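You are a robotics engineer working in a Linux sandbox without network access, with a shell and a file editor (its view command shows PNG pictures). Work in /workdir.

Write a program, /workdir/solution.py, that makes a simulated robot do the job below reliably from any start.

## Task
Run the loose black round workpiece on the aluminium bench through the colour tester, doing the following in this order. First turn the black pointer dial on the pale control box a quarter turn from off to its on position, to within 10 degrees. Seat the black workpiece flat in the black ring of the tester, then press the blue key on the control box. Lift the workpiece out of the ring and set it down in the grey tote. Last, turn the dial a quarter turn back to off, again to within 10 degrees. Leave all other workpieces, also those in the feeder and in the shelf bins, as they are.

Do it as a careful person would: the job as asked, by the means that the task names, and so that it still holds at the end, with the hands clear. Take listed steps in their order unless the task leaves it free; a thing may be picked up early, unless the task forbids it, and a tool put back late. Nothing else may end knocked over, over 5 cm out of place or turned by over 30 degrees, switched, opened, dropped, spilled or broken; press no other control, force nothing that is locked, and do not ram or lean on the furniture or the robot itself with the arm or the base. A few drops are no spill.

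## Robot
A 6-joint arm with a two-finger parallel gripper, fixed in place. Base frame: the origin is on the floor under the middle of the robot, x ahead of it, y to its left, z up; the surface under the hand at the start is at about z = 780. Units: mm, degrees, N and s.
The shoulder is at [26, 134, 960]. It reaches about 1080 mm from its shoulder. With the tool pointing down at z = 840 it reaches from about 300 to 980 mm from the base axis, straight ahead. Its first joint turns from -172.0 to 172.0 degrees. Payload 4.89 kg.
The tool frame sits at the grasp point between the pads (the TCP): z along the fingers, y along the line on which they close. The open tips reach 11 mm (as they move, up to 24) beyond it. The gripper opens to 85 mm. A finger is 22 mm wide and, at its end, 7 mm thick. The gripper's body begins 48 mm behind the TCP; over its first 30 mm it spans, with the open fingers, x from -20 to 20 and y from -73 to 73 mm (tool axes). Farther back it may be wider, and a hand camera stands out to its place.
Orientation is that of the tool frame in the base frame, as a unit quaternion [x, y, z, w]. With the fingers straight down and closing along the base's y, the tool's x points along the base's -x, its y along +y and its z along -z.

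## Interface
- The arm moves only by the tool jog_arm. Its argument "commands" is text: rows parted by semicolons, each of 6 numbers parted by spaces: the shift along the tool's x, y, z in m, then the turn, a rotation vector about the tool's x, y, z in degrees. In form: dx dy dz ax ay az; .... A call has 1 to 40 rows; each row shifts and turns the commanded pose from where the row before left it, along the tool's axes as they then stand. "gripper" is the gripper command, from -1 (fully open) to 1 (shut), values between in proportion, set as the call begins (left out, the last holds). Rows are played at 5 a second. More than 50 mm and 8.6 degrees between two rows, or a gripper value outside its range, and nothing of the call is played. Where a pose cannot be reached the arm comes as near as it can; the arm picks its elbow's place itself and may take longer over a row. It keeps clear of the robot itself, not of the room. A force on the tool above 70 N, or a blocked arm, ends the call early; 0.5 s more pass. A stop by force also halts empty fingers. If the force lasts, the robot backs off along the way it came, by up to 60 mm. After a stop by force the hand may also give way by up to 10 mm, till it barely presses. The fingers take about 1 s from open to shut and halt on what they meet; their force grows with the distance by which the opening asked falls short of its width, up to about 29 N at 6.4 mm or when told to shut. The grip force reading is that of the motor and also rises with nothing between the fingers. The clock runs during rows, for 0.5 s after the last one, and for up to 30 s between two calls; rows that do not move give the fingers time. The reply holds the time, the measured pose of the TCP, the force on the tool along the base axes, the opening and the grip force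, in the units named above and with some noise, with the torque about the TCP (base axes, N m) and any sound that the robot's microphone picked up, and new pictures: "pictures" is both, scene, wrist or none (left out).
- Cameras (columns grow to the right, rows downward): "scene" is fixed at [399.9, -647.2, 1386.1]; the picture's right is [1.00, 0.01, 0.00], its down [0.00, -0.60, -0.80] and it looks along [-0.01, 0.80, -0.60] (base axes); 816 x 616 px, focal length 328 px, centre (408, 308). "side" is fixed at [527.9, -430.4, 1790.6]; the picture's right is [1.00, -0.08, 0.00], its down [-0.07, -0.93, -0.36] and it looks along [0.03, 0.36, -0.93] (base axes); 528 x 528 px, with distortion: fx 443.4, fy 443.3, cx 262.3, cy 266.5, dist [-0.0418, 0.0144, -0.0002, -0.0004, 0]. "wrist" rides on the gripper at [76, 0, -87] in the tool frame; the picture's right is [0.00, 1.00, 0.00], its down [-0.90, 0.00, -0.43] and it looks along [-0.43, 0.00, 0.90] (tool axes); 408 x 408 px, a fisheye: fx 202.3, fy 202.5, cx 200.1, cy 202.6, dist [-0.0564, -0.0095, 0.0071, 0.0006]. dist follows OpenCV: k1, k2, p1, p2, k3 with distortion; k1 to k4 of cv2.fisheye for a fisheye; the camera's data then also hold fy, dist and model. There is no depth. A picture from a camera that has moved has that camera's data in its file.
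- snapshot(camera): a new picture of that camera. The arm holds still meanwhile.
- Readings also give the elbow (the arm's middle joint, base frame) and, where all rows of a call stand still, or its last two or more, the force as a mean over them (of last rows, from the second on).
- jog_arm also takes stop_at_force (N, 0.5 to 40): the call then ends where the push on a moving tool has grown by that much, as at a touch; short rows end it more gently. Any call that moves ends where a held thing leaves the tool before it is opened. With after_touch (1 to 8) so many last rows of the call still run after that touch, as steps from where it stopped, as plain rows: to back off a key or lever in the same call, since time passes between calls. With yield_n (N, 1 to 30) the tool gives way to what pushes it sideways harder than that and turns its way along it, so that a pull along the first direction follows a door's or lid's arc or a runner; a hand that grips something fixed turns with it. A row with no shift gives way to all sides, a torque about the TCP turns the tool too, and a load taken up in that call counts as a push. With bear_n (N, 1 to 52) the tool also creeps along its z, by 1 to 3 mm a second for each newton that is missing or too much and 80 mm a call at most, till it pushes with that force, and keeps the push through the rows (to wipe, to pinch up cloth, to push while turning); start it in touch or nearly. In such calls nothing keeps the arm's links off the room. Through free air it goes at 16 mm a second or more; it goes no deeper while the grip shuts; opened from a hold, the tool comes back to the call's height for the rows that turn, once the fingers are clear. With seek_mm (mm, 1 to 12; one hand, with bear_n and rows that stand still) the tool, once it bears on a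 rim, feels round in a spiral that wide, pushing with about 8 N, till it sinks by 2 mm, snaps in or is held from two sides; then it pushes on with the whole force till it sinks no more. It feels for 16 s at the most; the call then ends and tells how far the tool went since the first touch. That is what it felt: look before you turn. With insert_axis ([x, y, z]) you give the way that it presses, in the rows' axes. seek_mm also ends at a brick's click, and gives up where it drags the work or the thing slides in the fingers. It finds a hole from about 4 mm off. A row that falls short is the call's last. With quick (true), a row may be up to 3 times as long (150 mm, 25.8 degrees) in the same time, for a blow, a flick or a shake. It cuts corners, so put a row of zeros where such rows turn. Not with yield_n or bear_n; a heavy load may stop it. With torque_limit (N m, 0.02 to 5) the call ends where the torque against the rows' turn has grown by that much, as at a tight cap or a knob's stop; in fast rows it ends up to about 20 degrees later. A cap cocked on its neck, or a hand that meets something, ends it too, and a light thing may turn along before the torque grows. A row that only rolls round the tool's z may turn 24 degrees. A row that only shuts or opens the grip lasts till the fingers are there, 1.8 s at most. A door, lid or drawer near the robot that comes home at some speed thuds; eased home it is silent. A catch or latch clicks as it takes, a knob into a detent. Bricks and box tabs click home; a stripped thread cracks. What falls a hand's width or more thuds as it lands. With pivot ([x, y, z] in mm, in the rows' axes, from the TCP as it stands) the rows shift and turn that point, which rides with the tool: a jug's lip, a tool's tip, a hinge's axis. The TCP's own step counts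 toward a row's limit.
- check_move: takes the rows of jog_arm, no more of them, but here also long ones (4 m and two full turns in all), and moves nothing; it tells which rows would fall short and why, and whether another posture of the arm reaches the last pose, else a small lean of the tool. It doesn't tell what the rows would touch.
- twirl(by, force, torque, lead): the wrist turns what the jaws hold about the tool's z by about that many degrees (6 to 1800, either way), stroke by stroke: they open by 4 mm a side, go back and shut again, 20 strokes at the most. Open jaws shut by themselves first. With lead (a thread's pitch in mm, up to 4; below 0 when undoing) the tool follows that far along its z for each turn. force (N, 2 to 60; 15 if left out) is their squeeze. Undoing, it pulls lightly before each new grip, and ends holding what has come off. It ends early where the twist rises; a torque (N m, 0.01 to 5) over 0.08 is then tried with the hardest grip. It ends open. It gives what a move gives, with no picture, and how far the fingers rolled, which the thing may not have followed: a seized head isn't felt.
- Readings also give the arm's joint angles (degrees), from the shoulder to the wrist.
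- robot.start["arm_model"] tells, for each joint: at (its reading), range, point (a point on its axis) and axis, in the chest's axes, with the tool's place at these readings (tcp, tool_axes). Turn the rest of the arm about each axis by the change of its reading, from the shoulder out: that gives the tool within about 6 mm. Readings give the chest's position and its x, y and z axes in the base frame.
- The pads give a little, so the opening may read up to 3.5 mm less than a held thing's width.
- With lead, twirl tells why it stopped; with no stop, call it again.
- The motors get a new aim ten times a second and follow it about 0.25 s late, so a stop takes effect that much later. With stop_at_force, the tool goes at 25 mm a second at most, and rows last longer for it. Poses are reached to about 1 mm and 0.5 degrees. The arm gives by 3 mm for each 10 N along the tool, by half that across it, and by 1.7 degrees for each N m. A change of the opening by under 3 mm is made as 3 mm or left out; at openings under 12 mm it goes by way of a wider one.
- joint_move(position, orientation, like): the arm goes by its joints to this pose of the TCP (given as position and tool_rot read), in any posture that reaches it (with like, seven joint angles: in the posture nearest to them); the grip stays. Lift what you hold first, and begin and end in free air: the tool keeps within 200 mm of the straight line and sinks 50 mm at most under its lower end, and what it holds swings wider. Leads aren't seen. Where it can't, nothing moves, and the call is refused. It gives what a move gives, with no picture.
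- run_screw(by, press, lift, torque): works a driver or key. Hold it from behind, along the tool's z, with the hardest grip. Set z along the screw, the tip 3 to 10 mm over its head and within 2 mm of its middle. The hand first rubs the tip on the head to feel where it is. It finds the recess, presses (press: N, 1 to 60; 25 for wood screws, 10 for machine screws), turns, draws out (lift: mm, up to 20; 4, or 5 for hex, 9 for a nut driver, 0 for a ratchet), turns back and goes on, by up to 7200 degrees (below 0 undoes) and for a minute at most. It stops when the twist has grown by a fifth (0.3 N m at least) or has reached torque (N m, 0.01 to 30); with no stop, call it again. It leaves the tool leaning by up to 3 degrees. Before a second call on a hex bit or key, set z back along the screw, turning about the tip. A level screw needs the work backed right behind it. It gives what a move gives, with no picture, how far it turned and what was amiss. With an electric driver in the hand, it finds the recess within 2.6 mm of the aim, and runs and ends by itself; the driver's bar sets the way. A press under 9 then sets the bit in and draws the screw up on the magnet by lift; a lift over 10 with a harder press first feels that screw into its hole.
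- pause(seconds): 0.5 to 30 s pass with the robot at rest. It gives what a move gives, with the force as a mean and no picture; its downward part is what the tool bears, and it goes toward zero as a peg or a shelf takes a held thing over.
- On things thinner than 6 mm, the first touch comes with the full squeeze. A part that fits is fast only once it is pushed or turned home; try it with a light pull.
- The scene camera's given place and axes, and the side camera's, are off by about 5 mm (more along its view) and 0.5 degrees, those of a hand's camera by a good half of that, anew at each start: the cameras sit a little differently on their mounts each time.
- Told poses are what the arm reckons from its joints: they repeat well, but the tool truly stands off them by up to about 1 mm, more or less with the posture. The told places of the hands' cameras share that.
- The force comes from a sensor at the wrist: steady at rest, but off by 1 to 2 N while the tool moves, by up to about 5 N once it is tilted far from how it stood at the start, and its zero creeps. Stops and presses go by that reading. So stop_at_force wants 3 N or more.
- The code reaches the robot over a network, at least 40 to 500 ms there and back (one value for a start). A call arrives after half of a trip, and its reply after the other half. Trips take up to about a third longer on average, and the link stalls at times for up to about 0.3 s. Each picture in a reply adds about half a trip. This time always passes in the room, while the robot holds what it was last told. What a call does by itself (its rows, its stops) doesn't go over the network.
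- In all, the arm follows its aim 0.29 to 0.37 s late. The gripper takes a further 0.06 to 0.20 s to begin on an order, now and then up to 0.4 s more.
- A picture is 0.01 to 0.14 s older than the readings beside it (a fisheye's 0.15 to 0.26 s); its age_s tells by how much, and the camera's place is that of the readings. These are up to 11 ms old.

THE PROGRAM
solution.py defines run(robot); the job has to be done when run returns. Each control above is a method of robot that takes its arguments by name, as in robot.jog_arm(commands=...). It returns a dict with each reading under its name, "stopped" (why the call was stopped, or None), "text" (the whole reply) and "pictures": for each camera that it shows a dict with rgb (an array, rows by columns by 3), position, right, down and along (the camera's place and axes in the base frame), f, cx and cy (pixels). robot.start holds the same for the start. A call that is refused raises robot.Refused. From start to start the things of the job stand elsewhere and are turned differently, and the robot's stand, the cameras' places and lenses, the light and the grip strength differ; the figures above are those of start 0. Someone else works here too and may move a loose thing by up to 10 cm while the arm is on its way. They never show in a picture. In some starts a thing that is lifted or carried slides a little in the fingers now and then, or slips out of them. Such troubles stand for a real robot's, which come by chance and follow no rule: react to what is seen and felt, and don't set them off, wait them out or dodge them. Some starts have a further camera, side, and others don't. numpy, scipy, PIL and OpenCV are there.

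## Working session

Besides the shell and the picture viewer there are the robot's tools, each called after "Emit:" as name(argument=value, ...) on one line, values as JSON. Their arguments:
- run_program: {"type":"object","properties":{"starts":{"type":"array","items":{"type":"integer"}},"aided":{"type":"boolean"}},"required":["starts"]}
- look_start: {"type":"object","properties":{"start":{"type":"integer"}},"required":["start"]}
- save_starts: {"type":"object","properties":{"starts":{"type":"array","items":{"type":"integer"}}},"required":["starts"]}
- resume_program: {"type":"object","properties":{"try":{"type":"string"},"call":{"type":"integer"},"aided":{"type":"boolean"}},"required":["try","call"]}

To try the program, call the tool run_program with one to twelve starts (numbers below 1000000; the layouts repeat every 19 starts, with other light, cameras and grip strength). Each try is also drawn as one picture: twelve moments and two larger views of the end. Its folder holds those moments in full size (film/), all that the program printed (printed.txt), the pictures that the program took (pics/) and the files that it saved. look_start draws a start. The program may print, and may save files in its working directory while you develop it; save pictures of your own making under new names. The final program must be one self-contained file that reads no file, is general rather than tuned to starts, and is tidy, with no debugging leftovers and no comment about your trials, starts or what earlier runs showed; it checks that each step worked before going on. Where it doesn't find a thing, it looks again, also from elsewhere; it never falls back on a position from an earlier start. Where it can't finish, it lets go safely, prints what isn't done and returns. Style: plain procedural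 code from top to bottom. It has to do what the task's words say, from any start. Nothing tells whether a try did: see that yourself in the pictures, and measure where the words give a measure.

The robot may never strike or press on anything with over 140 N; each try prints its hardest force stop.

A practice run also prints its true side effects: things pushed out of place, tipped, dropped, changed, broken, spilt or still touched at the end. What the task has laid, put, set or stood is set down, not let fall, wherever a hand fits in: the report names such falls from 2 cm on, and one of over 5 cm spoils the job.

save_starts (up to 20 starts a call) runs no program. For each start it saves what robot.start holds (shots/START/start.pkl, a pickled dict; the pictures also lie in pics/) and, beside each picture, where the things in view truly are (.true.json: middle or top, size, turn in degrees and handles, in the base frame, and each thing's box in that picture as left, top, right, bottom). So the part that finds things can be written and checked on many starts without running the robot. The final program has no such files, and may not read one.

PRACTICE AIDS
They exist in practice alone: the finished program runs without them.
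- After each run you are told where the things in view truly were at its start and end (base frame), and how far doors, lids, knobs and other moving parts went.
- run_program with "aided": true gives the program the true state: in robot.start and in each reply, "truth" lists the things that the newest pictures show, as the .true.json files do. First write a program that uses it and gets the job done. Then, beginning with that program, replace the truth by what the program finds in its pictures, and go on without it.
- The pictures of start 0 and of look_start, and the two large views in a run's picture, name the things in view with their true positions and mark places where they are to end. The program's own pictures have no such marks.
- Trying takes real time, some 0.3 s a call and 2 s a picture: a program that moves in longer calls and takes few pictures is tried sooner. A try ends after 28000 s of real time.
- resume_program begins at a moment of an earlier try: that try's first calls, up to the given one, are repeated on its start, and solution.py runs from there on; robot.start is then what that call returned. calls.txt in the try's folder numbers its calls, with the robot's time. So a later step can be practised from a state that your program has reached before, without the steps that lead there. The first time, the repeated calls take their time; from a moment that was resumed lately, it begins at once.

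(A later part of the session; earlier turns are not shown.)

View /workdir/v/m.png

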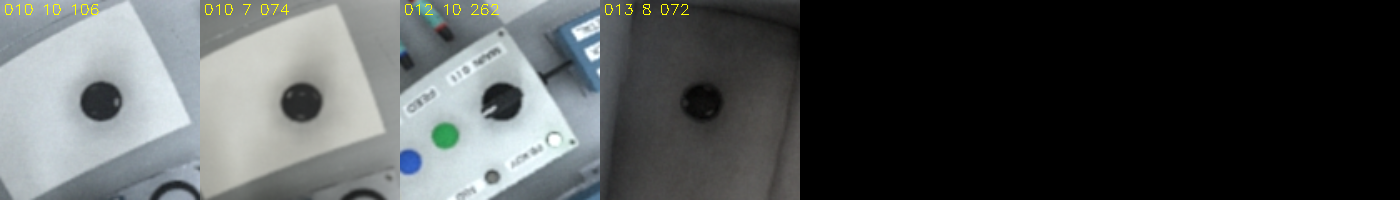

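Emit:
run_program(starts=[50201,50202,50203,50204,50205,50206,50207,50208,50209,50210])

```text
start 50201: the program ran to its end; ended at 189 s after 91 calls; force stops 0; side effects: none; picture: runs/024_start50201/film.png
truly, at the start (base frame, mm): main switch middle [822.0, -218.0, 845.0], turned to 0.0 degrees (shut 0.0, open 90.0); round workpiece middle [402.0, 22.0, 791.0], turned 39.0 degrees; tester nest top [825.0, -10.0, 790.0], turned -90.0 degrees; TEST key middle [820.0, -316.0, 837.0], slid to -0.0 (shut 0.0, open 2.0); crate top [445.0, -271.0, 784.0], turned -100.0 degrees; grey tote middle [445.0, -271.0, 840.0], turned -100.0 degrees; marker cap middle [625.0, -231.0, 789.0], turned -87.0 degrees; marker cap middle [625.0, -269.0, 789.0], turned -93.0 degrees; red ink marker middle [678.0, -228.0, 787.0], turned -87.0 degrees; pen test card middle [678.0, -70.0, 780.0], turned -88.0 degrees; blue ink marker middle [678.0, -272.0, 787.0], turned -93.0 degrees
truly, at the end (base frame, mm): main switch middle [822.0, -218.0, 845.0], turned to 0.1 degrees (shut 0.0, open 90.0); round workpiece middle [442.0, -293.0, 795.0], turned 28.0 degrees; tester nest top [825.0, -10.0, 790.0], turned -90.0 degrees; TEST key middle [820.0, -316.0, 837.0], slid to -0.0 (shut 0.0, open 2.0); crate top [445.0, -271.0, 784.0], turned -100.0 degrees; FEED key middle [820.0, -275.0, 837.0], slid to -0.0 (shut 0.0, open 2.0); emergency stop button middle [825.0, -368.0, 859.0], slid to 0.0 (shut 0.0, open 6.0); round workpiece middle [980.0, -110.0, 856.0], turned -10.0 degrees; feeder pusher middle [980.0, -187.0, 812.0], slid to 0.0 (shut 0.0, open 75.0); round workpiece middle [980.0, -110.0, 834.0], turned -50.0 degrees; red ink marker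 middle [678.0, -228.0, 787.0], turned -87.0 degrees; blue ink marker middle [678.0, -272.0, 787.0], turned -93.0 degrees; sponge middle [670.0, -360.0, 796.0]; marker cap middle [625.0, -231.0, 789.0], turned -87.0 degrees; marker cap middle [625.0, -269.0, 789.0], turned -93.0 degrees; pen test card middle [678.0, -70.0, 780.0], turned -88.0 degrees
truly, parts that move: main switch turns from 0 (shut) to 90 (open) degrees: 0 at the start, 0 to 90 on the way, 0.1 at the end; TEST key slides from 0 (shut) to 2 (open) mm: -0 at the start, -0 to 1.5 on the way, -0 at the end; FEED key slides from 0 (shut) to 2 (open) mm: -0 at the start, -0 to -0 on the way, -0 at the end; emergency stop button slides from 0 (shut) to 6 (open) mm: 0 at the start, 0 to 0 on the way, 0 at the end; feeder pusher slides from 0 (shut) to 75 (open) mm: 0 at the start, 0 to 0 on the way, 0 at the end; top bench drawer unit drawer slides from 0 (shut) to 455 (open) mm: 0 at the start, 0 to 0 on the way, 0 at the end

start 50202: the program ran to its end; ended at 186 s after 95 calls; force stops 0; side effects: none; picture: runs/024_start50202/film.png
truly, at the start (base frame, mm): main switch middle [872.0, -268.0, 845.0], turned to 0.0 degrees (shut 0.0, open 90.0); round workpiece middle [438.0, 40.0, 791.0], turned -173.0 degrees; tester nest top [875.0, -60.0, 790.0], turned -90.0 degrees; TEST key middle [870.0, -366.0, 837.0], slid to -0.0 (shut 0.0, open 2.0); crate top [490.0, -353.0, 784.0], turned -90.0 degrees; grey tote middle [490.0, -353.0, 840.0], turned -90.0 degrees; marker cap middle [675.0, -319.0, 789.0], turned -93.0 degrees; marker cap middle [675.0, -281.0, 789.0], turned -87.0 degrees; sponge middle [720.0, -410.0, 796.0]; blue ink marker middle [728.0, -322.0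, 787.0], turned -93.0 degrees
truly, at the end (base frame, mm): main switch middle [872.0, -268.0, 845.0], turned to 0.0 degrees (shut 0.0, open 90.0); round workpiece middle [491.0, -374.0, 795.0], turned -171.0 degrees; tester nest top [875.0, -60.0, 790.0], turned -90.0 degrees; TEST key middle [870.0, -366.0, 837.0], slid to -0.0 (shut 0.0, open 2.0); crate top [490.0, -353.0, 784.0], turned -90.0 degrees; FEED key middle [870.0, -325.0, 837.0], slid to -0.0 (shut 0.0, open 2.0); emergency stop button middle [875.0, -418.0, 859.0], slid to 0.0 (shut 0.0, open 6.0); round workpiece middle [1030.0, -160.0, 856.0], turned -10.0 degrees; red ink marker middle [728.0, -278.0, 787.0], turned -87.0 degrees; blue ink marker middle [728.0, -322.0, 787.0], turned -93.0 degrees; round workpiece middle [1030.0, -160.0, 834.0], turned -50.0 degrees; feeder pusher middle [1030.0, -237.0, 812.0], slid to 0.0 (shut 0.0, open 75.0); round workpiece middle [1030.0, -160.0, 811.0], turned -90.0 degrees; marker cap middle [675.0, -281.0, 789.0], turned -87.0 degrees; sponge middle [720.0, -410.0, 796.0]; marker cap middle [675.0, -319.0, 789.0], turned -93.0 degrees
truly, parts that move: main switch turns from 0 (shut) to 90 (open) degrees: 0 at the start, 0 to 90 on the way, 0 at the end; TEST key slides from 0 (shut) to 2 (open) mm: -0 at the start, -0 to 1.5 on the way, -0 at the end; FEED key slides from 0 (shut) to 2 (open) mm: -0 at the start, -0 to -0 on the way, -0 at the end; emergency stop button slides from 0 (shut) to 6 (open) mm: 0 at the start, 0 to 0 on the way, 0 at the end; feeder pusher slides from 0 (shut) to 75 (open) mm: 0 at the start, 0 to 0 on the way, 0 at the end; top bench drawer unit drawer slides from 0 (shut) to 455 (open) mm: 0 at the start, 0 to 0 on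 the way, 0 at the end

start 50203: the program ran to its end; ended at 205 s after 104 calls; force stops 0; side effects: none; picture: runs/024_start50203/film.png
truly, at the start (base frame, mm): main switch middle [872.0, -318.0, 845.0], turned to 0.0 degrees (shut 0.0, open 90.0); round workpiece middle [619.0, 36.0, 791.0], turned 54.0 degrees; tester nest top [875.0, -110.0, 790.0], turned -90.0 degrees; TEST key middle [870.0, -416.0, 837.0], slid to -0.0 (shut 0.0, open 2.0); crate top [502.0, -408.0, 784.0], turned -88.0 degrees; grey tote middle [502.0, -408.0, 840.0], turned -88.0 degrees
truly, at the end (base frame, mm): main switch middle [872.0, -318.0, 845.0], turned to 0.0 degrees (shut 0.0, open 90.0); round workpiece middle [504.0, -429.0, 795.0], turned 65.0 degrees; tester nest top [875.0, -110.0, 790.0], turned -90.0 degrees; TEST key middle [870.0, -416.0, 837.0], slid to -0.0 (shut 0.0, open 2.0); crate top [502.0, -408.0, 784.0], turned -88.0 degrees; FEED key middle [870.0, -375.0, 837.0], slid to -0.0 (shut 0.0, open 2.0); emergency stop button middle [875.0, -468.0, 859.0], slid to 0.0 (shut 0.0, open 6.0); red ink marker middle [728.0, -328.0, 787.0], turned -87.0 degrees; round workpiece middle [1030.0, -210.0, 856.0], turned -10.0 degrees; blue ink marker middle [728.0, -372.0, 787.0], turned -93.0 degrees; round workpiece middle [1030.0, -210.0, 834.0], turned -50.0 degrees; feeder pusher middle [1030.0, -287.0, 812.0], slid to 0.0 (shut 0.0, open 75.0); marker cap middle [675.0, -331.0, 789.0], turned -87.0 degrees; marker cap middle [675.0, -369.0, 789.0], turned -93.0 degrees; sponge middle [720.0, -460.0, 796.0]; pen test card middle [728.0, -170.0, 780.0], turned -88.0 degrees
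truly, parts that move: main switch turns from 0 (shut) to 90 (open) degrees: 0 at the start, 0 to 90 on the way, 0 at the end; TEST key slides from 0 (shut) to 2 (open) mm: -0 at the start, -0 to 1.5 on the way, -0 at the end; FEED key slides from 0 (shut) to 2 (open) mm: -0 at the start, -0 to -0 on the way, -0 at the end; emergency stop button slides from 0 (shut) to 6 (open) mm: 0 at the start, 0 to 0 on the way, 0 at the end; feeder pusher slides from 0 (shut) to 75 (open) mm: 0 at the start, 0 to 0 on the way, 0 at the end; top bench drawer unit drawer slides from 0 (shut) to 455 (open) mm: 0 at the start, 0 to 0 on the way, 0 at the end

start 50204: the program ran to its end; ended at 213 s after 105 calls; force stops 0; side effects: none; picture: runs/024_start50204/film.png
truly, at the start (base frame, mm): main switch middle [872.0, -318.0, 845.0], turned to 0.0 degrees (shut 0.0, open 90.0); round workpiece middle [380.0, 106.0, 791.0], turned 144.0 degrees; tester nest top [875.0, -110.0, 790.0], turned -90.0 degrees; TEST key middle [870.0, -416.0, 837.0], slid to -0.0 (shut 0.0, open 2.0); crate top [490.0, -176.0, 784.0], turned -90.0 degrees; grey tote middle [490.0, -176.0, 840.0], turned -90.0 degrees
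truly, at the end (base frame, mm): main switch middle [872.0, -318.0, 845.0], turned to 0.4 degrees (shut 0.0, open 90.0); round workpiece middle [491.0, -195.0, 795.0], turned 145.0 degrees; tester nest top [875.0, -110.0, 790.0], turned -90.0 degrees; TEST key middle [870.0, -416.0, 837.0], slid to -0.0 (shut 0.0, open 2.0); crate top [490.0, -176.0, 784.0], turned -90.0 degrees; FEED key middle [870.0, -375.0, 837.0], slid to -0.0 (shut 0.0, open 2.0); emergency stop button middle [875.0, -468.0, 859.0], slid to 0.0 (shut 0.0, open 6.0); red ink marker middle [728.0, -328.0, 787.0], turned -87.0 degrees; round workpiece middle [1030.0, -210.0, 856.0], turned -10.0 degrees; blue ink marker middle [728.0, -372.0, 787.0], turned -93.0 degrees; round workpiece middle [1030.0, -210.0, 834.0], turned -50.0 degrees; feeder pusher middle [1030.0, -287.0, 812.0], slid to 0.0 (shut 0.0, open 75.0); marker cap middle [675.0, -331.0, 789.0], turned -87.0 degrees; marker cap middle [675.0, -369.0, 789.0], turned -93.0 degrees; sponge middle [720.0, -460.0, 796.0]; pen test card middle [728.0, -170.0, 780.0], turned -88.0 degrees
truly, parts that move: main switch turns from 0 (shut) to 90 (open) degrees: 0 at the start, 0 to 90 on the way, 0.4 at the end; TEST key slides from 0 (shut) to 2 (open) mm: -0 at the start, -0 to 1.5 on the way, -0 at the end; FEED key slides from 0 (shut) to 2 (open) mm: -0 at the start, -0 to -0 on the way, -0 at the end; emergency stop button slides from 0 (shut) to 6 (open) mm: 0 at the start, 0 to 0 on the way, 0 at the end; feeder pusher slides from 0 (shut) to 75 (open) mm: 0 at the start, 0 to 0 on the way, 0 at the end; top bench drawer unit drawer slides from 0 (shut) to 455 (open) mm: 0 at the start, 0 to 0 on the way, 0 at the end

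start 50205: the program ran to its end; ended at 194 s after 95 calls; force stops 0; side effects: none; picture: runs/024_start50205/film.png
truly, at the start (base frame, mm): main switch middle [772.0, -268.0, 845.0], turned to 0.0 degrees (shut 0.0, open 90.0); round workpiece middle [512.0, 297.0, 791.0], turned -111.0 degrees; tester nest top [775.0, -60.0, 790.0], turned -90.0 degrees; TEST key middle [770.0, -366.0, 837.0], slid to -0.0 (shut 0.0, open 2.0); crate top [342.0, -129.0, 784.0], turned 80.0 degrees; marker cap middle [575.0, -319.0, 789.0], turned -93.0 degrees; marker cap middle [575.0, -281.0, 789.0], turned -87.0 degrees; grey tote middle [342.0, -129.0, 840.0], turned 80.0 degrees; sponge middle [620.0, -410.0, 796.0]; blue ink marker middle [628.0, -322.0, 787.0], turned -93.0 degrees; red ink marker middle [628.0, -278.0, 787.0], turned -87.0 degrees
truly, at the end (base frame, mm): main switch middle [772.0, -268.0, 845.0], turned to -0.0 degrees (shut 0.0, open 90.0); round workpiece middle [340.0, -149.0, 795.0], turned 180.0 degrees; tester nest top [775.0, -60.0, 790.0], turned -90.0 degrees; TEST key middle [770.0, -366.0, 837.0], slid to -0.0 (shut 0.0, open 2.0); crate top [342.0, -129.0, 784.0], turned 80.0 degrees; FEED key middle [770.0, -325.0, 837.0], slid to -0.0 (shut 0.0, open 2.0); emergency stop button middle [775.0, -418.0, 859.0], slid to 0.0 (shut 0.0, open 6.0); round workpiece middle [930.0, -160.0, 856.0], turned -10.0 degrees; feeder pusher middle [930.0, -237.0, 812.0], slid to 0.0 (shut 0.0, open 75.0); round workpiece middle [930.0, -160.0, 834.0], turned -50.0 degrees; red ink marker middle [628.0, -278.0, 787.0], turned -87.0 degrees; blue ink marker middle [628.0, -322.0, 787.0], turned -93.0 degrees; sponge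 middle [620.0, -410.0, 796.0]; marker cap middle [575.0, -281.0, 789.0], turned -87.0 degrees; marker cap middle [575.0, -319.0, 789.0], turned -93.0 degrees; pen test card middle [628.0, -120.0, 780.0], turned -88.0 degrees
truly, parts that move: main switch turns from 0 (shut) to 90 (open) degrees: 0 at the start, 0 to 90 on the way, -0 at the end; TEST key slides from 0 (shut) to 2 (open) mm: -0 at the start, -0 to 1.5 on the way, -0 at the end; FEED key slides from 0 (shut) to 2 (open) mm: -0 at the start, -0 to -0 on the way, -0 at the end; emergency stop button slides from 0 (shut) to 6 (open) mm: 0 at the start, 0 to 0 on the way, 0 at the end; feeder pusher slides from 0 (shut) to 75 (open) mm: 0 at the start, 0 to 0 on the way, 0 at the end; clip handle turns from -1 (shut) to 23 (open) degrees: -1.1 at the start, -1.1 to -1.1 on the way, -1.1 at the end

start 50206: the program ran to its end; ended at 198 s after 95 calls; force stops 0; side effects: none; picture: runs/024_start50206/film.png
truly, at the start (base frame, mm): main switch middle [822.0, -268.0, 845.0], turned to 0.0 degrees (shut 0.0, open 90.0); round workpiece middle [385.0, 81.0, 791.0], turned 170.0 degrees; tester nest top [825.0, -60.0, 790.0], turned -90.0 degrees; TEST key middle [820.0, -366.0, 837.0], slid to -0.0 (shut 0.0, open 2.0); crate top [430.0, -252.0, 784.0], turned 117.0 degrees; grey tote middle [430.0, -252.0, 840.0], turned 117.0 degrees; marker cap middle [625.0, -281.0, 789.0], turned -87.0 degrees; pen test card middle [678.0, -120.0, 780.0], turned -88.0 degrees; marker cap middle [625.0, -319.0, 789.0], turned -93.0 degrees; red ink marker middle [678.0, -278.0, 787.0], turned -87.0 degrees; blue ink marker middle [678.0, -322.0, 787.0], turned -93.0 degrees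; marker cap middle [652.0, 60.0, 787.0], turned -83.0 degrees
truly, at the end (base frame, mm): main switch middle [822.0, -268.0, 845.0], turned to -0.0 degrees (shut 0.0, open 90.0); round workpiece middle [442.0, -271.0, 795.0], turned -164.0 degrees; tester nest top [825.0, -60.0, 790.0], turned -90.0 degrees; TEST key middle [820.0, -366.0, 837.0], slid to -0.0 (shut 0.0, open 2.0); crate top [430.0, -252.0, 784.0], turned 117.0 degrees; FEED key middle [820.0, -325.0, 837.0], slid to -0.0 (shut 0.0, open 2.0); emergency stop button middle [825.0, -418.0, 859.0], slid to 0.0 (shut 0.0, open 6.0); round workpiece middle [980.0, -160.0, 856.0], turned -10.0 degrees; feeder pusher middle [980.0, -237.0, 812.0], slid to 0.0 (shut 0.0, open 75.0); round workpiece middle [980.0, -160.0, 834.0], turned -50.0 degrees; red ink marker middle [678.0, -278.0, 787.0], turned -87.0 degrees; blue ink marker middle [678.0, -322.0, 787.0], turned -93.0 degrees; sponge middle [670.0, -410.0, 796.0]; marker cap middle [625.0, -281.0, 789.0], turned -87.0 degrees; marker cap middle [625.0, -319.0, 789.0], turned -93.0 degrees; pen test card middle [678.0, -120.0, 780.0], turned -88.0 degrees
truly, parts that move: main switch turns from 0 (shut) to 90 (open) degrees: 0 at the start, 0 to 90 on the way, -0 at the end; TEST key slides from 0 (shut) to 2 (open) mm: -0 at the start, -0 to 1.5 on the way, -0 at the end; FEED key slides from 0 (shut) to 2 (open) mm: -0 at the start, -0 to -0 on the way, -0 at the end; emergency stop button slides from 0 (shut) to 6 (open) mm: 0 at the start, 0 to 0 on the way, 0 at the end; feeder pusher slides from 0 (shut) to 75 (open) mm: 0 at the start, 0 to 0 on the way, 0 at the end; top bench drawer unit drawer slides from 0 (shut) to 455 (open) mm: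 0 at the start, 0 to 0 on the way, 0 at the end

start 50207: the program ran to its end; ended at 249 s after 117 calls; force stops 0; side effects: none; picture: runs/024_start50207/film.png
truly, at the start (base frame, mm): main switch middle [822.0, -268.0, 845.0], turned to 0.0 degrees (shut 0.0, open 90.0); round workpiece middle [427.0, 156.0, 791.0], turned 136.0 degrees; tester nest top [825.0, -60.0, 790.0], turned -90.0 degrees; TEST key middle [820.0, -366.0, 837.0], slid to -0.0 (shut 0.0, open 2.0); crate top [441.0, -279.0, 784.0], turned 107.0 degrees; round workpiece middle [500.0, 60.0, 791.0], turned -90.0 degrees; marker cap middle [652.0, 60.0, 787.0], turned -83.0 degrees
truly, at the end (base frame, mm): main switch middle [822.0, -268.0, 845.0], turned to 0.2 degrees (shut 0.0, open 90.0); round workpiece middle [447.0, -297.0, 795.0], turned 160.0 degrees; tester nest top [825.0, -60.0, 790.0], turned -90.0 degrees; TEST key middle [820.0, -366.0, 837.0], slid to -0.0 (shut 0.0, open 2.0); crate top [441.0, -279.0, 784.0], turned 107.0 degrees; FEED key middle [820.0, -325.0, 837.0], slid to -0.0 (shut 0.0, open 2.0); emergency stop button middle [825.0, -418.0, 859.0], slid to 0.0 (shut 0.0, open 6.0); round workpiece middle [980.0, -160.0, 856.0], turned -10.0 degrees; feeder pusher middle [980.0, -237.0, 812.0], slid to 0.0 (shut 0.0, open 75.0); round workpiece middle [980.0, -160.0, 834.0], turned -50.0 degrees; red ink marker middle [678.0, -278.0, 787.0], turned -87.0 degrees; blue ink marker middle [678.0, -322.0, 787.0], turned -93.0 degrees; sponge middle [670.0, -410.0, 796.0]; marker cap middle [625.0, -281.0, 789.0], turned -87.0 degrees; marker cap middle [625.0, -319.0, 789.0], turned -93.0 degrees; pen test card middle [678.0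, -120.0, 780.0], turned -88.0 degrees
truly, parts that move: main switch turns from 0 (shut) to 90 (open) degrees: 0 at the start, 0 to 90 on the way, 0.2 at the end; TEST key slides from 0 (shut) to 2 (open) mm: -0 at the start, -0 to 1.5 on the way, -0 at the end; FEED key slides from 0 (shut) to 2 (open) mm: -0 at the start, -0 to -0 on the way, -0 at the end; emergency stop button slides from 0 (shut) to 6 (open) mm: 0 at the start, 0 to 0 on the way, 0 at the end; feeder pusher slides from 0 (shut) to 75 (open) mm: 0 at the start, 0 to 0 on the way, 0 at the end; top bench drawer unit drawer slides from 0 (shut) to 455 (open) mm: 0 at the start, 0 to 0 on the way, 0 at the end

start 50208: the program ran to its end; ended at 210 s after 102 calls; force stops 0; side effects: none; picture: runs/024_start50208/film.png
truly, at the start (base frame, mm): main switch middle [772.0, -318.0, 845.0], turned to 0.0 degrees (shut 0.0, open 90.0); round workpiece middle [447.0, -121.0, 791.0], turned 43.0 degrees; tester nest top [775.0, -110.0, 790.0], turned -90.0 degrees; TEST key middle [770.0, -416.0, 837.0], slid to -0.0 (shut 0.0, open 2.0); crate top [377.0, -365.0, 784.0], turned 71.0 degrees; grey tote middle [377.0, -365.0, 840.0], turned 71.0 degrees
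truly, at the end (base frame, mm): main switch middle [772.0, -318.0, 845.0], turned to 0.1 degrees (shut 0.0, open 90.0); round workpiece middle [370.0, -386.0, 795.0], turned 60.0 degrees; tester nest top [775.0, -110.0, 790.0], turned -90.0 degrees; TEST key middle [770.0, -416.0, 837.0], slid to -0.0 (shut 0.0, open 2.0); crate top [377.0, -365.0, 784.0], turned 71.0 degrees; FEED key middle [770.0, -375.0, 837.0], slid to -0.0 (shut 0.0, open 2.0); emergency stop button middle [775.0, -468.0, 859.0], slid to 0.0 (shut 0.0, open 6.0); round workpiece middle [930.0, -210.0, 856.0], turned -10.0 degrees; feeder pusher middle [930.0, -287.0, 812.0], slid to 0.0 (shut 0.0, open 75.0); round workpiece middle [930.0, -210.0, 834.0], turned -50.0 degrees; red ink marker middle [628.0, -328.0, 787.0], turned -87.0 degrees; blue ink marker middle [628.0, -372.0, 787.0], turned -93.0 degrees; sponge middle [620.0, -460.0, 796.0]; marker cap middle [575.0, -331.0, 789.0], turned -87.0 degrees; marker cap middle [575.0, -369.0, 789.0], turned -93.0 degrees; pen test card middle [628.0, -170.0, 780.0], turned -88.0 degrees
truly, parts that move: main switch turns from 0 (shut) to 90 (open) degrees: 0 at the start, 0 to 90 on the way, 0.1 at the end; TEST key slides from 0 (shut) to 2 (open) mm: -0 at the start, -0 to 1.5 on the way, -0 at the end; FEED key slides from 0 (shut) to 2 (open) mm: -0 at the start, -0 to -0 on the way, -0 at the end; emergency stop button slides from 0 (shut) to 6 (open) mm: 0 at the start, 0 to 0 on the way, 0 at the end; feeder pusher slides from 0 (shut) to 75 (open) mm: 0 at the start, 0 to 0 on the way, 0 at the end

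start 50209: the program ran to its end; ended at 224 s after 117 calls; force stops 0; side effects: none; picture: runs/024_start50209/film.png
truly, at the start (base frame, mm): main switch middle [772.0, -268.0, 845.0], turned to 0.0 degrees (shut 0.0, open 90.0); round workpiece middle [399.0, -49.0, 791.0], turned -127.0 degrees; tester nest top [775.0, -60.0, 790.0], turned -90.0 degrees; TEST key middle [770.0, -366.0, 837.0], slid to -0.0 (shut 0.0, open 2.0); crate top [379.0, -306.0, 784.0], turned 116.0 degrees; grey tote middle [379.0, -306.0, 840.0], turned 116.0 degrees; marker cap middle [575.0, -319.0, 789.0], turned -93.0 degrees; marker cap middle [575.0, -281.0, 789.0], turned -87.0 degrees; sponge middle [620.0, -410.0, 796.0]
truly, at the end (base frame, mm): main switch middle [772.0, -268.0, 845.0], turned to 0.0 degrees (shut 0.0, open 90.0); round workpiece middle [387.0, -324.0, 795.0], turned -76.0 degrees; tester nest top [775.0, -60.0, 790.0], turned -90.0 degrees; TEST key middle [770.0, -366.0, 837.0], slid to -0.0 (shut 0.0, open 2.0); crate top [379.0, -306.0, 784.0], turned 116.0 degrees; FEED key middle [770.0, -325.0, 837.0], slid to -0.0 (shut 0.0, open 2.0); emergency stop button middle [775.0, -418.0, 859.0], slid to 0.0 (shut 0.0, open 6.0); round workpiece middle [930.0, -160.0, 856.0], turned -10.0 degrees; feeder pusher middle [930.0, -237.0, 812.0], slid to 0.0 (shut 0.0, open 75.0); round workpiece middle [930.0, -160.0, 834.0], turned -50.0 degrees; red ink marker middle [628.0, -278.0, 787.0], turned -87.0 degrees; blue ink marker middle [628.0, -322.0, 787.0], turned -93.0 degrees; marker cap middle [575.0, -281.0, 789.0], turned -87.0 degrees; sponge middle [620.0, -410.0, 796.0]; marker cap middle [575.0, -319.0, 789.0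], turned -93.0 degrees; pen test card middle [628.0, -120.0, 780.0], turned -88.0 degrees
truly, parts that move: main switch turns from 0 (shut) to 90 (open) degrees: 0 at the start, 0 to 90 on the way, 0 at the end; TEST key slides from 0 (shut) to 2 (open) mm: -0 at the start, -0 to 1.5 on the way, -0 at the end; FEED key slides from 0 (shut) to 2 (open) mm: -0 at the start, -0 to -0 on the way, -0 at the end; emergency stop button slides from 0 (shut) to 6 (open) mm: 0 at the start, 0 to 0 on the way, 0 at the end; feeder pusher slides from 0 (shut) to 75 (open) mm: 0 at the start, 0 to 0 on the way, 0 at the end

start 50210: the program ran to its end; ended at 199 s after 95 calls; force stops 0; side effects: none; picture: runs/024_start50210/film.png
truly, at the start (base frame, mm): main switch middle [822.0, -268.0, 845.0], turned to 0.0 degrees (shut 0.0, open 90.0); round workpiece middle [409.0, 83.0, 791.0], turned -10.0 degrees; tester nest top [825.0, -60.0, 790.0], turned -90.0 degrees; TEST key middle [820.0, -366.0, 837.0], slid to -0.0 (shut 0.0, open 2.0); crate top [425.0, -273.0, 784.0], turned 103.0 degrees; grey tote middle [425.0, -273.0, 840.0], turned 103.0 degrees; marker cap middle [625.0, -319.0, 789.0], turned -93.0 degrees; marker cap middle [625.0, -281.0, 789.0], turned -87.0 degrees
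truly, at the end (base frame, mm): main switch middle [822.0, -268.0, 845.0], turned to -0.0 degrees (shut 0.0, open 90.0); round workpiece middle [430.0, -293.0, 795.0], turned 3.0 degrees; tester nest top [825.0, -60.0, 790.0], turned -90.0 degrees; TEST key middle [820.0, -366.0, 837.0], slid to -0.0 (shut 0.0, open 2.0); crate top [425.0, -273.0, 784.0], turned 103.0 degrees; FEED key middle [820.0, -325.0, 837.0], slid to -0.0 (shut 0.0, open 2.0); emergency stop button middle [825.0, -418.0, 859.0], slid to 0.0 (shut 0.0, open 6.0); round workpiece middle [980.0, -160.0, 856.0], turned -10.0 degrees; feeder pusher middle [980.0, -237.0, 812.0], slid to 0.0 (shut 0.0, open 75.0); round workpiece middle [980.0, -160.0, 834.0], turned -50.0 degrees; red ink marker middle [678.0, -278.0, 787.0], turned -87.0 degrees; blue ink marker middle [678.0, -322.0, 787.0], turned -93.0 degrees; sponge middle [670.0, -410.0, 796.0]; marker cap middle [625.0, -281.0, 789.0], turned -87.0 degrees; marker cap middle [625.0, -319.0, 789.0], turned -93.0 degrees; pen test card middle [678.0, -120.0, 780.0], turned -88.0 degrees
truly, parts that move: main switch turns from 0 (shut) to 90 (open) degrees: 0 at the start, 0 to 90 on the way, -0 at the end; TEST key slides from 0 (shut) to 2 (open) mm: -0 at the start, -0 to 1.5 on the way, -0 at the end; FEED key slides from 0 (shut) to 2 (open) mm: -0 at the start, -0 to -0 on the way, -0 at the end; emergency stop button slides from 0 (shut) to 6 (open) mm: 0 at the start, 0 to 0 on the way, 0 at the end; feeder pusher slides from 0 (shut) to 75 (open) mm: 0 at the start, 0 to 0 on the way, 0 at the end; top bench drawer unit drawer slides from 0 (shut) to 455 (open) mm: 0 at the start, 0 to 0 on the way, 0 at the end
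```

Emit:
run_program(starts=[50211,50212,50213,50214,50215,50216,50217,50218,50219])

```text
start 50211: the program ran to its end; ended at 185 s after 95 calls; force stops 0; side effects: none; picture: runs/025_start50211/film.png
truly, at the start (base frame, mm): main switch middle [822.0, -318.0, 845.0], turned to 0.0 degrees (shut 0.0, open 90.0); round workpiece middle [345.0, 57.0, 791.0], turned -83.0 degrees; tester nest top [825.0, -110.0, 790.0], turned -90.0 degrees; TEST key middle [820.0, -416.0, 837.0], slid to -0.0 (shut 0.0, open 2.0); crate top [440.0, -177.0, 784.0], turned -90.0 degrees; grey tote middle [440.0, -177.0, 840.0], turned -90.0 degrees; marker cap middle [625.0, -369.0, 789.0], turned -93.0 degrees; marker cap middle [625.0, -331.0, 789.0], turned -87.0 degrees; sponge middle [670.0, -460.0, 796.0]; blue ink marker middle [678.0, -372.0, 787.0], turned -93.0 degrees; red ink marker middle [678.0, -328.0, 787.0], turned -87.0 degrees
truly, at the end (base frame, mm): main switch middle [822.0, -318.0, 845.0], turned to 0.0 degrees (shut 0.0, open 90.0); round workpiece middle [440.0, -196.0, 795.0], turned -82.0 degrees; tester nest top [825.0, -110.0, 790.0], turned -90.0 degrees; TEST key middle [820.0, -416.0, 837.0], slid to -0.0 (shut 0.0, open 2.0); crate top [440.0, -177.0, 784.0], turned -90.0 degrees; FEED key middle [820.0, -375.0, 837.0], slid to -0.0 (shut 0.0, open 2.0); emergency stop button middle [825.0, -468.0, 859.0], slid to 0.0 (shut 0.0, open 6.0); round workpiece middle [980.0, -210.0, 856.0], turned -10.0 degrees; feeder pusher middle [980.0, -287.0, 812.0], slid to 0.0 (shut 0.0, open 75.0); round workpiece middle [980.0, -210.0, 834.0], turned -50.0 degrees; red ink marker middle [678.0, -328.0, 787.0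], turned -87.0 degrees; blue ink marker middle [678.0, -372.0, 787.0], turned -93.0 degrees; sponge middle [670.0, -460.0, 796.0]; marker cap middle [625.0, -331.0, 789.0], turned -87.0 degrees; marker cap middle [625.0, -369.0, 789.0], turned -93.0 degrees; pen test card middle [678.0, -170.0, 780.0], turned -88.0 degrees
truly, parts that move: main switch turns from 0 (shut) to 90 (open) degrees: 0 at the start, 0 to 90 on the way, 0 at the end; TEST key slides from 0 (shut) to 2 (open) mm: -0 at the start, -0 to 1.5 on the way, -0 at the end; FEED key slides from 0 (shut) to 2 (open) mm: -0 at the start, -0 to -0 on the way, -0 at the end; emergency stop button slides from 0 (shut) to 6 (open) mm: 0 at the start, 0 to 0 on the way, 0 at the end; feeder pusher slides from 0 (shut) to 75 (open) mm: 0 at the start, 0 to 0 on the way, 0 at the end; top bench drawer unit drawer slides from 0 (shut) to 455 (open) mm: 0 at the start, 0 to 0 on the way, 0 at the end

start 50212: the program ran to its end; ended at 241 s after 105 calls; force stops 0; side effects: none; picture: runs/025_start50212/film.png
truly, at the start (base frame, mm): main switch middle [772.0, -268.0, 845.0], turned to 0.0 degrees (shut 0.0, open 90.0); round workpiece middle [274.0, 151.0, 791.0], turned 159.0 degrees; tester nest top [775.0, -60.0, 790.0], turned -90.0 degrees; TEST key middle [770.0, -366.0, 837.0], slid to -0.0 (shut 0.0, open 2.0); crate top [352.0, -195.0, 784.0], turned -73.0 degrees; round workpiece middle [450.0, 172.0, 791.0], turned -90.0 degrees; marker cap middle [602.0, 60.0, 787.0], turned -83.0 degrees
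truly, at the end (base frame, mm): main switch middle [772.0, -268.0, 845.0], turned to 0.2 degrees (shut 0.0, open 90.0); round workpiece middle [359.0, -215.0, 795.0], turned 168.0 degrees; tester nest top [775.0, -60.0, 790.0], turned -90.0 degrees; TEST key middle [770.0, -366.0, 837.0], slid to -0.0 (shut 0.0, open 2.0); crate top [352.0, -195.0, 784.0], turned -73.0 degrees; FEED key middle [770.0, -325.0, 837.0], slid to -0.0 (shut 0.0, open 2.0); emergency stop button middle [775.0, -418.0, 859.0], slid to 0.0 (shut 0.0, open 6.0); round workpiece middle [930.0, -160.0, 856.0], turned -10.0 degrees; feeder pusher middle [930.0, -237.0, 812.0], slid to 0.0 (shut 0.0, open 75.0); round workpiece middle [930.0, -160.0, 834.0], turned -50.0 degrees; red ink marker middle [628.0, -278.0, 787.0], turned -87.0 degrees; blue ink marker middle [628.0, -322.0, 787.0], turned -93.0 degrees; sponge middle [620.0, -410.0, 796.0]; marker cap middle [575.0, -281.0, 789.0], turned -87.0 degrees; marker cap middle [575.0, -319.0, 789.0], turned -93.0 degrees; pen test card middle [628.0, -120.0, 780.0], turned -88.0 degrees
truly, parts that move: main switch turns from 0 (shut) to 90 (open) degrees: 0 at the start, 0 to 90 on the way, 0.2 at the end; TEST key slides from 0 (shut) to 2 (open) mm: -0 at the start, -0 to 1.5 on the way, -0 at the end; FEED key slides from 0 (shut) to 2 (open) mm: -0 at the start, -0 to -0 on the way, -0 at the end; emergency stop button slides from 0 (shut) to 6 (open) mm: 0 at the start, 0 to 0 on the way, 0 at the end; feeder pusher slides from 0 (shut) to 75 (open) mm: 0 at the start, 0 to 0 on the way, 0 at the end; top bench drawer unit drawer slides from 0 (shut) to 455 (open) mm: 0 at the start, 0 to 0 on the way, 0 at the end

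start 50213: the program ran to its end; ended at 198 s after 95 calls; force stops 0; side effects: none; picture: runs/025_start50213/film.png
truly, at the start (base frame, mm): main switch middle [772.0, -268.0, 845.0], turned to 0.0 degrees (shut 0.0, open 90.0); round workpiece middle [344.0, 179.0, 791.0], turned 71.0 degrees; tester nest top [775.0, -60.0, 790.0], turned -90.0 degrees; TEST key middle [770.0, -366.0, 837.0], slid to -0.0 (shut 0.0, open 2.0); crate top [367.0, -312.0, 784.0], turned -6.0 degrees; grey tote middle [367.0, -312.0, 840.0], turned -6.0 degrees; marker cap middle [575.0, -319.0, 789.0], turned -93.0 degrees; marker cap middle [575.0, -281.0, 789.0], turned -87.0 degrees; sponge middle [620.0, -410.0, 796.0]
truly, at the end (base frame, mm): main switch middle [772.0, -268.0, 845.0], turned to 0.4 degrees (shut 0.0, open 90.0); round workpiece middle [387.0, -312.0, 795.0], turned 158.0 degrees; tester nest top [775.0, -60.0, 790.0], turned -90.0 degrees; TEST key middle [770.0, -366.0, 837.0], slid to -0.0 (shut 0.0, open 2.0); crate top [367.0, -312.0, 784.0], turned -6.0 degrees; FEED key middle [770.0, -325.0, 837.0], slid to -0.0 (shut 0.0, open 2.0); emergency stop button middle [775.0, -418.0, 859.0], slid to 0.0 (shut 0.0, open 6.0); round workpiece middle [930.0, -160.0, 856.0], turned -10.0 degrees; feeder pusher middle [930.0, -237.0, 812.0], slid to 0.0 (shut 0.0, open 75.0); round workpiece middle [930.0, -160.0, 834.0], turned -50.0 degrees; red ink marker middle [628.0, -278.0, 787.0], turned -87.0 degrees; blue ink marker middle [628.0, -322.0, 787.0], turned -93.0 degrees; marker cap middle [575.0, -281.0, 789.0], turned -87.0 degrees; sponge middle [620.0, -410.0, 796.0]; marker cap middle [575.0, -319.0, 789.0],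 turned -93.0 degrees; pen test card middle [628.0, -120.0, 780.0], turned -88.0 degrees
truly, parts that move: main switch turns from 0 (shut) to 90 (open) degrees: 0 at the start, 0 to 90 on the way, 0.4 at the end; TEST key slides from 0 (shut) to 2 (open) mm: -0 at the start, -0 to 1.5 on the way, -0 at the end; FEED key slides from 0 (shut) to 2 (open) mm: -0 at the start, -0 to -0 on the way, -0 at the end; emergency stop button slides from 0 (shut) to 6 (open) mm: 0 at the start, 0 to 0 on the way, 0 at the end; feeder pusher slides from 0 (shut) to 75 (open) mm: 0 at the start, 0 to 0 on the way, 0 at the end; top bench drawer unit drawer slides from 0 (shut) to 455 (open) mm: 0 at the start, 0 to 0 on the way, 0 at the end

start 50214: the program ran to its end; ended at 186 s after 91 calls; force stops 0; side effects: none; picture: runs/025_start50214/film.png
truly, at the start (base frame, mm): main switch middle [772.0, -218.0, 845.0], turned to 0.0 degrees (shut 0.0, open 90.0); round workpiece middle [391.0, 67.0, 791.0], turned -23.0 degrees; tester nest top [775.0, -10.0, 790.0], turned -90.0 degrees; TEST key middle [770.0, -316.0, 837.0], slid to -0.0 (shut 0.0, open 2.0); crate top [425.0, -250.0, 784.0], turned -90.0 degrees; pen test card middle [628.0, -70.0, 780.0], turned -88.0 degrees; round workpiece middle [485.0, 70.0, 791.0], turned -90.0 degrees; marker cap middle [602.0, 110.0, 787.0], turned -83.0 degrees; marker cap middle [575.0, -231.0, 789.0], turned -87.0 degrees; grey tote middle [425.0, -250.0, 840.0], turned -90.0 degrees; red ink marker middle [628.0, -228.0, 787.0], turned -87.0 degrees
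truly, at the end (base frame, mm): main switch middle [772.0, -218.0, 845.0], turned to 0.3 degrees (shut 0.0, open 90.0); round workpiece middle [426.0, -272.0, 795.0], turned -31.0 degrees; tester nest top [775.0, -10.0, 790.0], turned -90.0 degrees; TEST key middle [770.0, -316.0, 837.0], slid to -0.0 (shut 0.0, open 2.0); crate top [425.0, -250.0, 784.0], turned -90.0 degrees; FEED key middle [770.0, -275.0, 837.0], slid to -0.0 (shut 0.0, open 2.0); emergency stop button middle [775.0, -368.0, 859.0], slid to 0.0 (shut 0.0, open 6.0); round workpiece middle [930.0, -110.0, 856.0], turned -10.0 degrees; feeder pusher middle [930.0, -187.0, 812.0], slid to 0.0 (shut 0.0, open 75.0); round workpiece middle [930.0, -110.0, 834.0], turned -50.0 degrees; red ink marker middle [628.0, -228.0, 787.0], turned -87.0 degrees; blue ink marker middle [628.0, -272.0, 787.0], turned -93.0 degrees; sponge middle [620.0, -360.0, 796.0]; marker cap middle [575.0, -231.0, 789.0], turned -87.0 degrees; marker cap middle [575.0, -269.0, 789.0], turned -93.0 degrees; pen test card middle [628.0, -70.0, 780.0], turned -88.0 degrees
truly, parts that move: main switch turns from 0 (shut) to 90 (open) degrees: 0 at the start, 0 to 90 on the way, 0.3 at the end; TEST key slides from 0 (shut) to 2 (open) mm: -0 at the start, -0 to 1.5 on the way, -0 at the end; FEED key slides from 0 (shut) to 2 (open) mm: -0 at the start, -0 to -0 on the way, -0 at the end; emergency stop button slides from 0 (shut) to 6 (open) mm: 0 at the start, 0 to 0 on the way, 0 at the end; feeder pusher slides from 0 (shut) to 75 (open) mm: 0 at the start, 0 to 0 on the way, 0 at the end

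start 50215: the program ran to its end; ended at 185 s after 95 calls; force stops 0; side effects: none; picture: runs/025_start50215/film.png
truly, at the start (base frame, mm): main switch middle [772.0, -268.0, 845.0], turned to 0.0 degrees (shut 0.0, open 90.0); round workpiece middle [523.0, -47.0, 791.0], turned 16.0 degrees; tester nest top [775.0, -60.0, 790.0], turned -90.0 degrees; TEST key middle [770.0, -366.0, 837.0], slid to -0.0 (shut 0.0, open 2.0); crate top [415.0, -331.0, 784.0], turned -82.0 degrees; grey tote middle [415.0, -331.0, 840.0], turned -82.0 degrees; pen test card middle [628.0, -120.0, 780.0], turned -88.0 degrees; marker cap middle [575.0, -281.0, 789.0], turned -87.0 degrees; round workpiece middle [450.0, -24.0, 791.0], turned -90.0 degrees; red ink marker middle [628.0, -278.0, 787.0], turned -87.0 degrees; marker cap middle [575.0, -319.0, 789.0], turned -93.0 degrees; blue ink marker middle [628.0, -322.0, 787.0], turned -93.0 degrees; FEED key middle [770.0, -325.0, 837.0], slid to -0.0 (shut 0.0, open 2.0)
truly, at the end (base frame, mm): main switch middle [772.0, -268.0, 845.0], turned to 0.0 degrees (shut 0.0, open 90.0); round workpiece middle [418.0, -351.0, 795.0], turned 25.0 degrees; tester nest top [775.0, -60.0, 790.0], turned -90.0 degrees; TEST key middle [770.0, -366.0, 837.0], slid to -0.0 (shut 0.0, open 2.0); crate top [415.0, -331.0, 784.0], turned -82.0 degrees; FEED key middle [770.0, -325.0, 837.0], slid to -0.0 (shut 0.0, open 2.0); emergency stop button middle [775.0, -418.0, 859.0], slid to 0.0 (shut 0.0, open 6.0); round workpiece middle [930.0, -160.0, 856.0], turned -10.0 degrees; feeder pusher middle [930.0, -237.0, 812.0], slid to 0.0 (shut 0.0, open 75.0); round workpiece middle [930.0, -160.0,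 834.0], turned -50.0 degrees; red ink marker middle [628.0, -278.0, 787.0], turned -87.0 degrees; blue ink marker middle [628.0, -322.0, 787.0], turned -93.0 degrees; sponge middle [620.0, -410.0, 796.0]; marker cap middle [575.0, -281.0, 789.0], turned -87.0 degrees; marker cap middle [575.0, -319.0, 789.0], turned -93.0 degrees; pen test card middle [628.0, -120.0, 780.0], turned -88.0 degrees
truly, parts that move: main switch turns from 0 (shut) to 90 (open) degrees: 0 at the start, 0 to 90 on the way, 0 at the end; TEST key slides from 0 (shut) to 2 (open) mm: -0 at the start, -0 to 1.5 on the way, -0 at the end; FEED key slides from 0 (shut) to 2 (open) mm: -0 at the start, -0 to -0 on the way, -0 at the end; emergency stop button slides from 0 (shut) to 6 (open) mm: 0 at the start, 0 to 0 on the way, 0 at the end; feeder pusher slides from 0 (shut) to 75 (open) mm: 0 at the start, 0 to 0 on the way, 0 at the end

start 50216: the program ran to its end; ended at 307 s after 150 calls; force stops 0; side effects: none; picture: runs/025_start50216/film.png
truly, at the start (base frame, mm): main switch middle [772.0, -268.0, 845.0], turned to 0.0 degrees (shut 0.0, open 90.0); round workpiece middle [363.0, 232.0, 791.0], turned -27.0 degrees; tester nest top [775.0, -60.0, 790.0], turned -90.0 degrees; TEST key middle [770.0, -366.0, 837.0], slid to -0.0 (shut 0.0, open 2.0); crate top [352.0, -309.0, 784.0], turned -92.0 degrees; grey tote middle [352.0, -309.0, 840.0], turned -92.0 degrees
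truly, at the end (base frame, mm): main switch middle [772.0, -268.0, 845.0], turned to -0.0 degrees (shut 0.0, open 90.0); round workpiece middle [351.0, -328.0, 795.0], turned -33.0 degrees; tester nest top [775.0, -60.0, 790.0], turned -90.0 degrees; TEST key middle [770.0, -366.0, 837.0], slid to -0.0 (shut 0.0, open 2.0); crate top [352.0, -309.0, 784.0], turned -92.0 degrees; FEED key middle [770.0, -325.0, 837.0], slid to -0.0 (shut 0.0, open 2.0); emergency stop button middle [775.0, -418.0, 859.0], slid to 0.0 (shut 0.0, open 6.0); round workpiece middle [930.0, -160.0, 856.0], turned -10.0 degrees; feeder pusher middle [930.0, -237.0, 812.0], slid to 0.0 (shut 0.0, open 75.0); round workpiece middle [930.0, -160.0, 834.0], turned -50.0 degrees; red ink marker middle [628.0, -278.0, 787.0], turned -87.0 degrees; blue ink marker middle [628.0, -322.0, 787.0], turned -93.0 degrees; marker cap middle [575.0, -281.0, 789.0], turned -87.0 degrees; sponge middle [620.0, -410.0, 796.0]; marker cap middle [575.0, -319.0, 789.0], turned -93.0 degrees; pen test card middle [628.0, -120.0, 780.0], turned -88.0 degrees
truly, parts that move: main switch turns from 0 (shut) to 90 (open) degrees: 0 at the start, 0 to 90 on the way, -0 at the end; TEST key slides from 0 (shut) to 2 (open) mm: -0 at the start, -0 to 1.5 on the way, -0 at the end; FEED key slides from 0 (shut) to 2 (open) mm: -0 at the start, -0 to -0 on the way, -0 at the end; emergency stop button slides from 0 (shut) to 6 (open) mm: 0 at the start, 0 to 0 on the way, 0 at the end; feeder pusher slides from 0 (shut) to 75 (open) mm: 0 at the start, 0 to 0 on the way, 0 at the end; clip handle turns from -1 (shut) to 23 (open) degrees: -1.1 at the start, -1.1 to -1.1 on the way, -1.1 at the end

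start 50217: the program ran to its end; ended at 196 s after 95 calls; force stops 0; side effects: none; picture: runs/025_start50217/film.png
truly, at the start (base frame, mm): main switch middle [822.0, -218.0, 845.0], turned to 0.0 degrees (shut 0.0, open 90.0); round workpiece middle [472.0, 202.0, 791.0], turned -81.0 degrees; tester nest top [825.0, -10.0, 790.0], turned -90.0 degrees; TEST key middle [820.0, -316.0, 837.0], slid to -0.0 (shut 0.0, open 2.0); crate top [404.0, -283.0, 784.0], turned 90.0 degrees; grey tote middle [404.0, -283.0, 840.0], turned 90.0 degrees; marker cap middle [625.0, -231.0, 789.0], turned -87.0 degrees; marker cap middle [625.0, -269.0, 789.0], turned -93.0 degrees; red ink marker middle [678.0, -228.0, 787.0], turned -87.0 degrees; blue ink marker middle [678.0, -272.0, 787.0], turned -93.0 degrees; sponge middle [670.0, -360.0, 796.0]; pen test card middle [678.0, -70.0, 780.0], turned -88.0 degrees; FEED key middle [820.0, -275.0, 837.0], slid to -0.0 (shut 0.0, open 2.0)
truly, at the end (base frame, mm): main switch middle [822.0, -218.0, 845.0], turned to 0.2 degrees (shut 0.0, open 90.0); round workpiece middle [405.0, -303.0, 795.0], turned -80.0 degrees; tester nest top [825.0, -10.0, 790.0], turned -90.0 degrees; TEST key middle [820.0, -316.0, 837.0], slid to -0.0 (shut 0.0, open 2.0); crate top [404.0, -283.0, 784.0], turned 90.0 degrees; FEED key middle [820.0, -275.0, 837.0], slid to -0.0 (shut 0.0, open 2.0); emergency stop button middle [825.0, -368.0, 859.0], slid to 0.0 (shut 0.0, open 6.0); round workpiece middle [980.0, -110.0, 856.0], turned -10.0 degrees; feeder pusher middle [980.0, -187.0, 812.0], slid to 0.0 (shut 0.0, open 75.0); round workpiece middle [980.0, -110.0, 834.0], turned -50.0 degrees; red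 ink marker middle [678.0, -228.0, 787.0], turned -87.0 degrees; blue ink marker middle [678.0, -272.0, 787.0], turned -93.0 degrees; sponge middle [670.0, -360.0, 796.0]; marker cap middle [625.0, -231.0, 789.0], turned -87.0 degrees; marker cap middle [625.0, -269.0, 789.0], turned -93.0 degrees; pen test card middle [678.0, -70.0, 780.0], turned -88.0 degrees
truly, parts that move: main switch turns from 0 (shut) to 90 (open) degrees: 0 at the start, 0 to 90 on the way, 0.2 at the end; TEST key slides from 0 (shut) to 2 (open) mm: -0 at the start, -0 to 1.5 on the way, -0 at the end; FEED key slides from 0 (shut) to 2 (open) mm: -0 at the start, -0 to -0 on the way, -0 at the end; emergency stop button slides from 0 (shut) to 6 (open) mm: 0 at the start, 0 to 0 on the way, 0 at the end; feeder pusher slides from 0 (shut) to 75 (open) mm: 0 at the start, 0 to 0 on the way, 0 at the end

start 50218: the program ran to its end; ended at 205 s after 95 calls; force stops 0; side effects: none; picture: runs/025_start50218/film.png
truly, at the start (base frame, mm): main switch middle [822.0, -268.0, 845.0], turned to 0.0 degrees (shut 0.0, open 90.0); round workpiece middle [535.0, 184.0, 791.0], turned -126.0 degrees; tester nest top [825.0, -60.0, 790.0], turned -90.0 degrees; TEST key middle [820.0, -366.0, 837.0], slid to -0.0 (shut 0.0, open 2.0); crate top [459.0, -258.0, 784.0], turned -99.0 degrees; round workpiece middle [500.0, 59.0, 791.0], turned -90.0 degrees; marker cap middle [652.0, 60.0, 787.0], turned -83.0 degrees
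truly, at the end (base frame, mm): main switch middle [822.0, -268.0, 845.0], turned to -0.0 degrees (shut 0.0, open 90.0); round workpiece middle [456.0, -277.0, 795.0], turned -132.0 degrees; tester nest top [825.0, -60.0, 790.0], turned -90.0 degrees; TEST key middle [820.0, -366.0, 837.0], slid to -0.0 (shut 0.0, open 2.0); crate top [459.0, -258.0, 784.0], turned -99.0 degrees; FEED key middle [820.0, -325.0, 837.0], slid to -0.0 (shut 0.0, open 2.0); emergency stop button middle [825.0, -418.0, 859.0], slid to 0.0 (shut 0.0, open 6.0); round workpiece middle [980.0, -160.0, 856.0], turned -10.0 degrees; feeder pusher middle [980.0, -237.0, 812.0], slid to 0.0 (shut 0.0, open 75.0); round workpiece middle [980.0, -160.0, 834.0], turned -50.0 degrees; red ink marker middle [678.0, -278.0, 787.0], turned -87.0 degrees; blue ink marker middle [678.0, -322.0, 787.0], turned -93.0 degrees; sponge middle [670.0, -410.0, 796.0]; marker cap middle [625.0, -281.0, 789.0], turned -87.0 degrees; marker cap middle [625.0, -319.0, 789.0], turned -93.0 degrees; pen test card middle [678.0, -120.0, 780.0], turned -88.0 degrees
truly, parts that move: main switch turns from 0 (shut) to 90 (open) degrees: 0 at the start, 0 to 90 on the way, -0 at the end; TEST key slides from 0 (shut) to 2 (open) mm: -0 at the start, -0 to 1.5 on the way, -0 at the end; FEED key slides from 0 (shut) to 2 (open) mm: -0 at the start, -0 to -0 on the way, -0 at the end; emergency stop button slides from 0 (shut) to 6 (open) mm: 0 at the start, 0 to 0 on the way, 0 at the end; feeder pusher slides from 0 (shut) to 75 (open) mm: 0 at the start, 0 to 0 on the way, 0 at the end; clip handle turns from -1 (shut) to 23 (open) degrees: -1.1 at the start, -1.1 to -1.1 on the way, -1.1 at the end; top bench drawer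 unit drawer slides from 0 (shut) to 455 (open) mm: 0 at the start, 0 to 0 on the way, 0 at the end

start 50219: the program ran to its end; ended at 204 s after 95 calls; force stops 0; side effects: none; picture: runs/025_start50219/film.png
truly, at the start (base frame, mm): main switch middle [822.0, -268.0, 845.0], turned to 0.0 degrees (shut 0.0, open 90.0); round workpiece middle [562.0, -36.0, 791.0], turned 153.0 degrees; tester nest top [825.0, -60.0, 790.0], turned -90.0 degrees; TEST key middle [820.0, -366.0, 837.0], slid to -0.0 (shut 0.0, open 2.0); crate top [380.0, -352.0, 784.0], turned -92.0 degrees; grey tote middle [380.0, -352.0, 840.0], turned -92.0 degrees; marker cap middle [625.0, -319.0, 789.0], turned -93.0 degrees; marker cap middle [625.0, -281.0, 789.0], turned -87.0 degrees
truly, at the end (base frame, mm): main switch middle [822.0, -268.0, 845.0], turned to -0.0 degrees (shut 0.0, open 90.0); round workpiece middle [379.0, -372.0, 795.0], turned -179.0 degrees; tester nest top [825.0, -60.0, 790.0], turned -90.0 degrees; TEST key middle [820.0, -366.0, 837.0], slid to -0.0 (shut 0.0, open 2.0); crate top [380.0, -352.0, 784.0], turned -92.0 degrees; FEED key middle [820.0, -325.0, 837.0], slid to -0.0 (shut 0.0, open 2.0); emergency stop button middle [825.0, -418.0, 859.0], slid to 0.0 (shut 0.0, open 6.0); round workpiece middle [980.0, -160.0, 856.0], turned -10.0 degrees; feeder pusher middle [980.0, -237.0, 812.0], slid to 0.0 (shut 0.0, open 75.0); round workpiece middle [980.0, -160.0, 834.0], turned -50.0 degrees; red ink marker middle [678.0, -278.0, 787.0], turned -87.0 degrees; blue ink marker middle [678.0, -322.0, 787.0], turned -93.0 degrees; marker cap middle [625.0, -281.0, 789.0], turned -87.0 degrees; sponge middle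 [670.0, -410.0, 796.0]; marker cap middle [625.0, -319.0, 789.0], turned -93.0 degrees; pen test card middle [678.0, -120.0, 780.0], turned -88.0 degrees
truly, parts that move: main switch turns from 0 (shut) to 90 (open) degrees: 0 at the start, 0 to 90 on the way, -0 at the end; TEST key slides from 0 (shut) to 2 (open) mm: -0 at the start, -0 to 1.5 on the way, -0 at the end; FEED key slides from 0 (shut) to 2 (open) mm: -0 at the start, -0 to -0 on the way, -0 at the end; emergency stop button slides from 0 (shut) to 6 (open) mm: 0 at the start, 0 to 0 on the way, 0 at the end; feeder pusher slides from 0 (shut) to 75 (open) mm: 0 at the start, 0 to 0 on the way, 0 at the end; top bench drawer unit drawer slides from 0 (shut) to 455 (open) mm: 0 at the start, 0 to 0 on the way, 0 at the end
```

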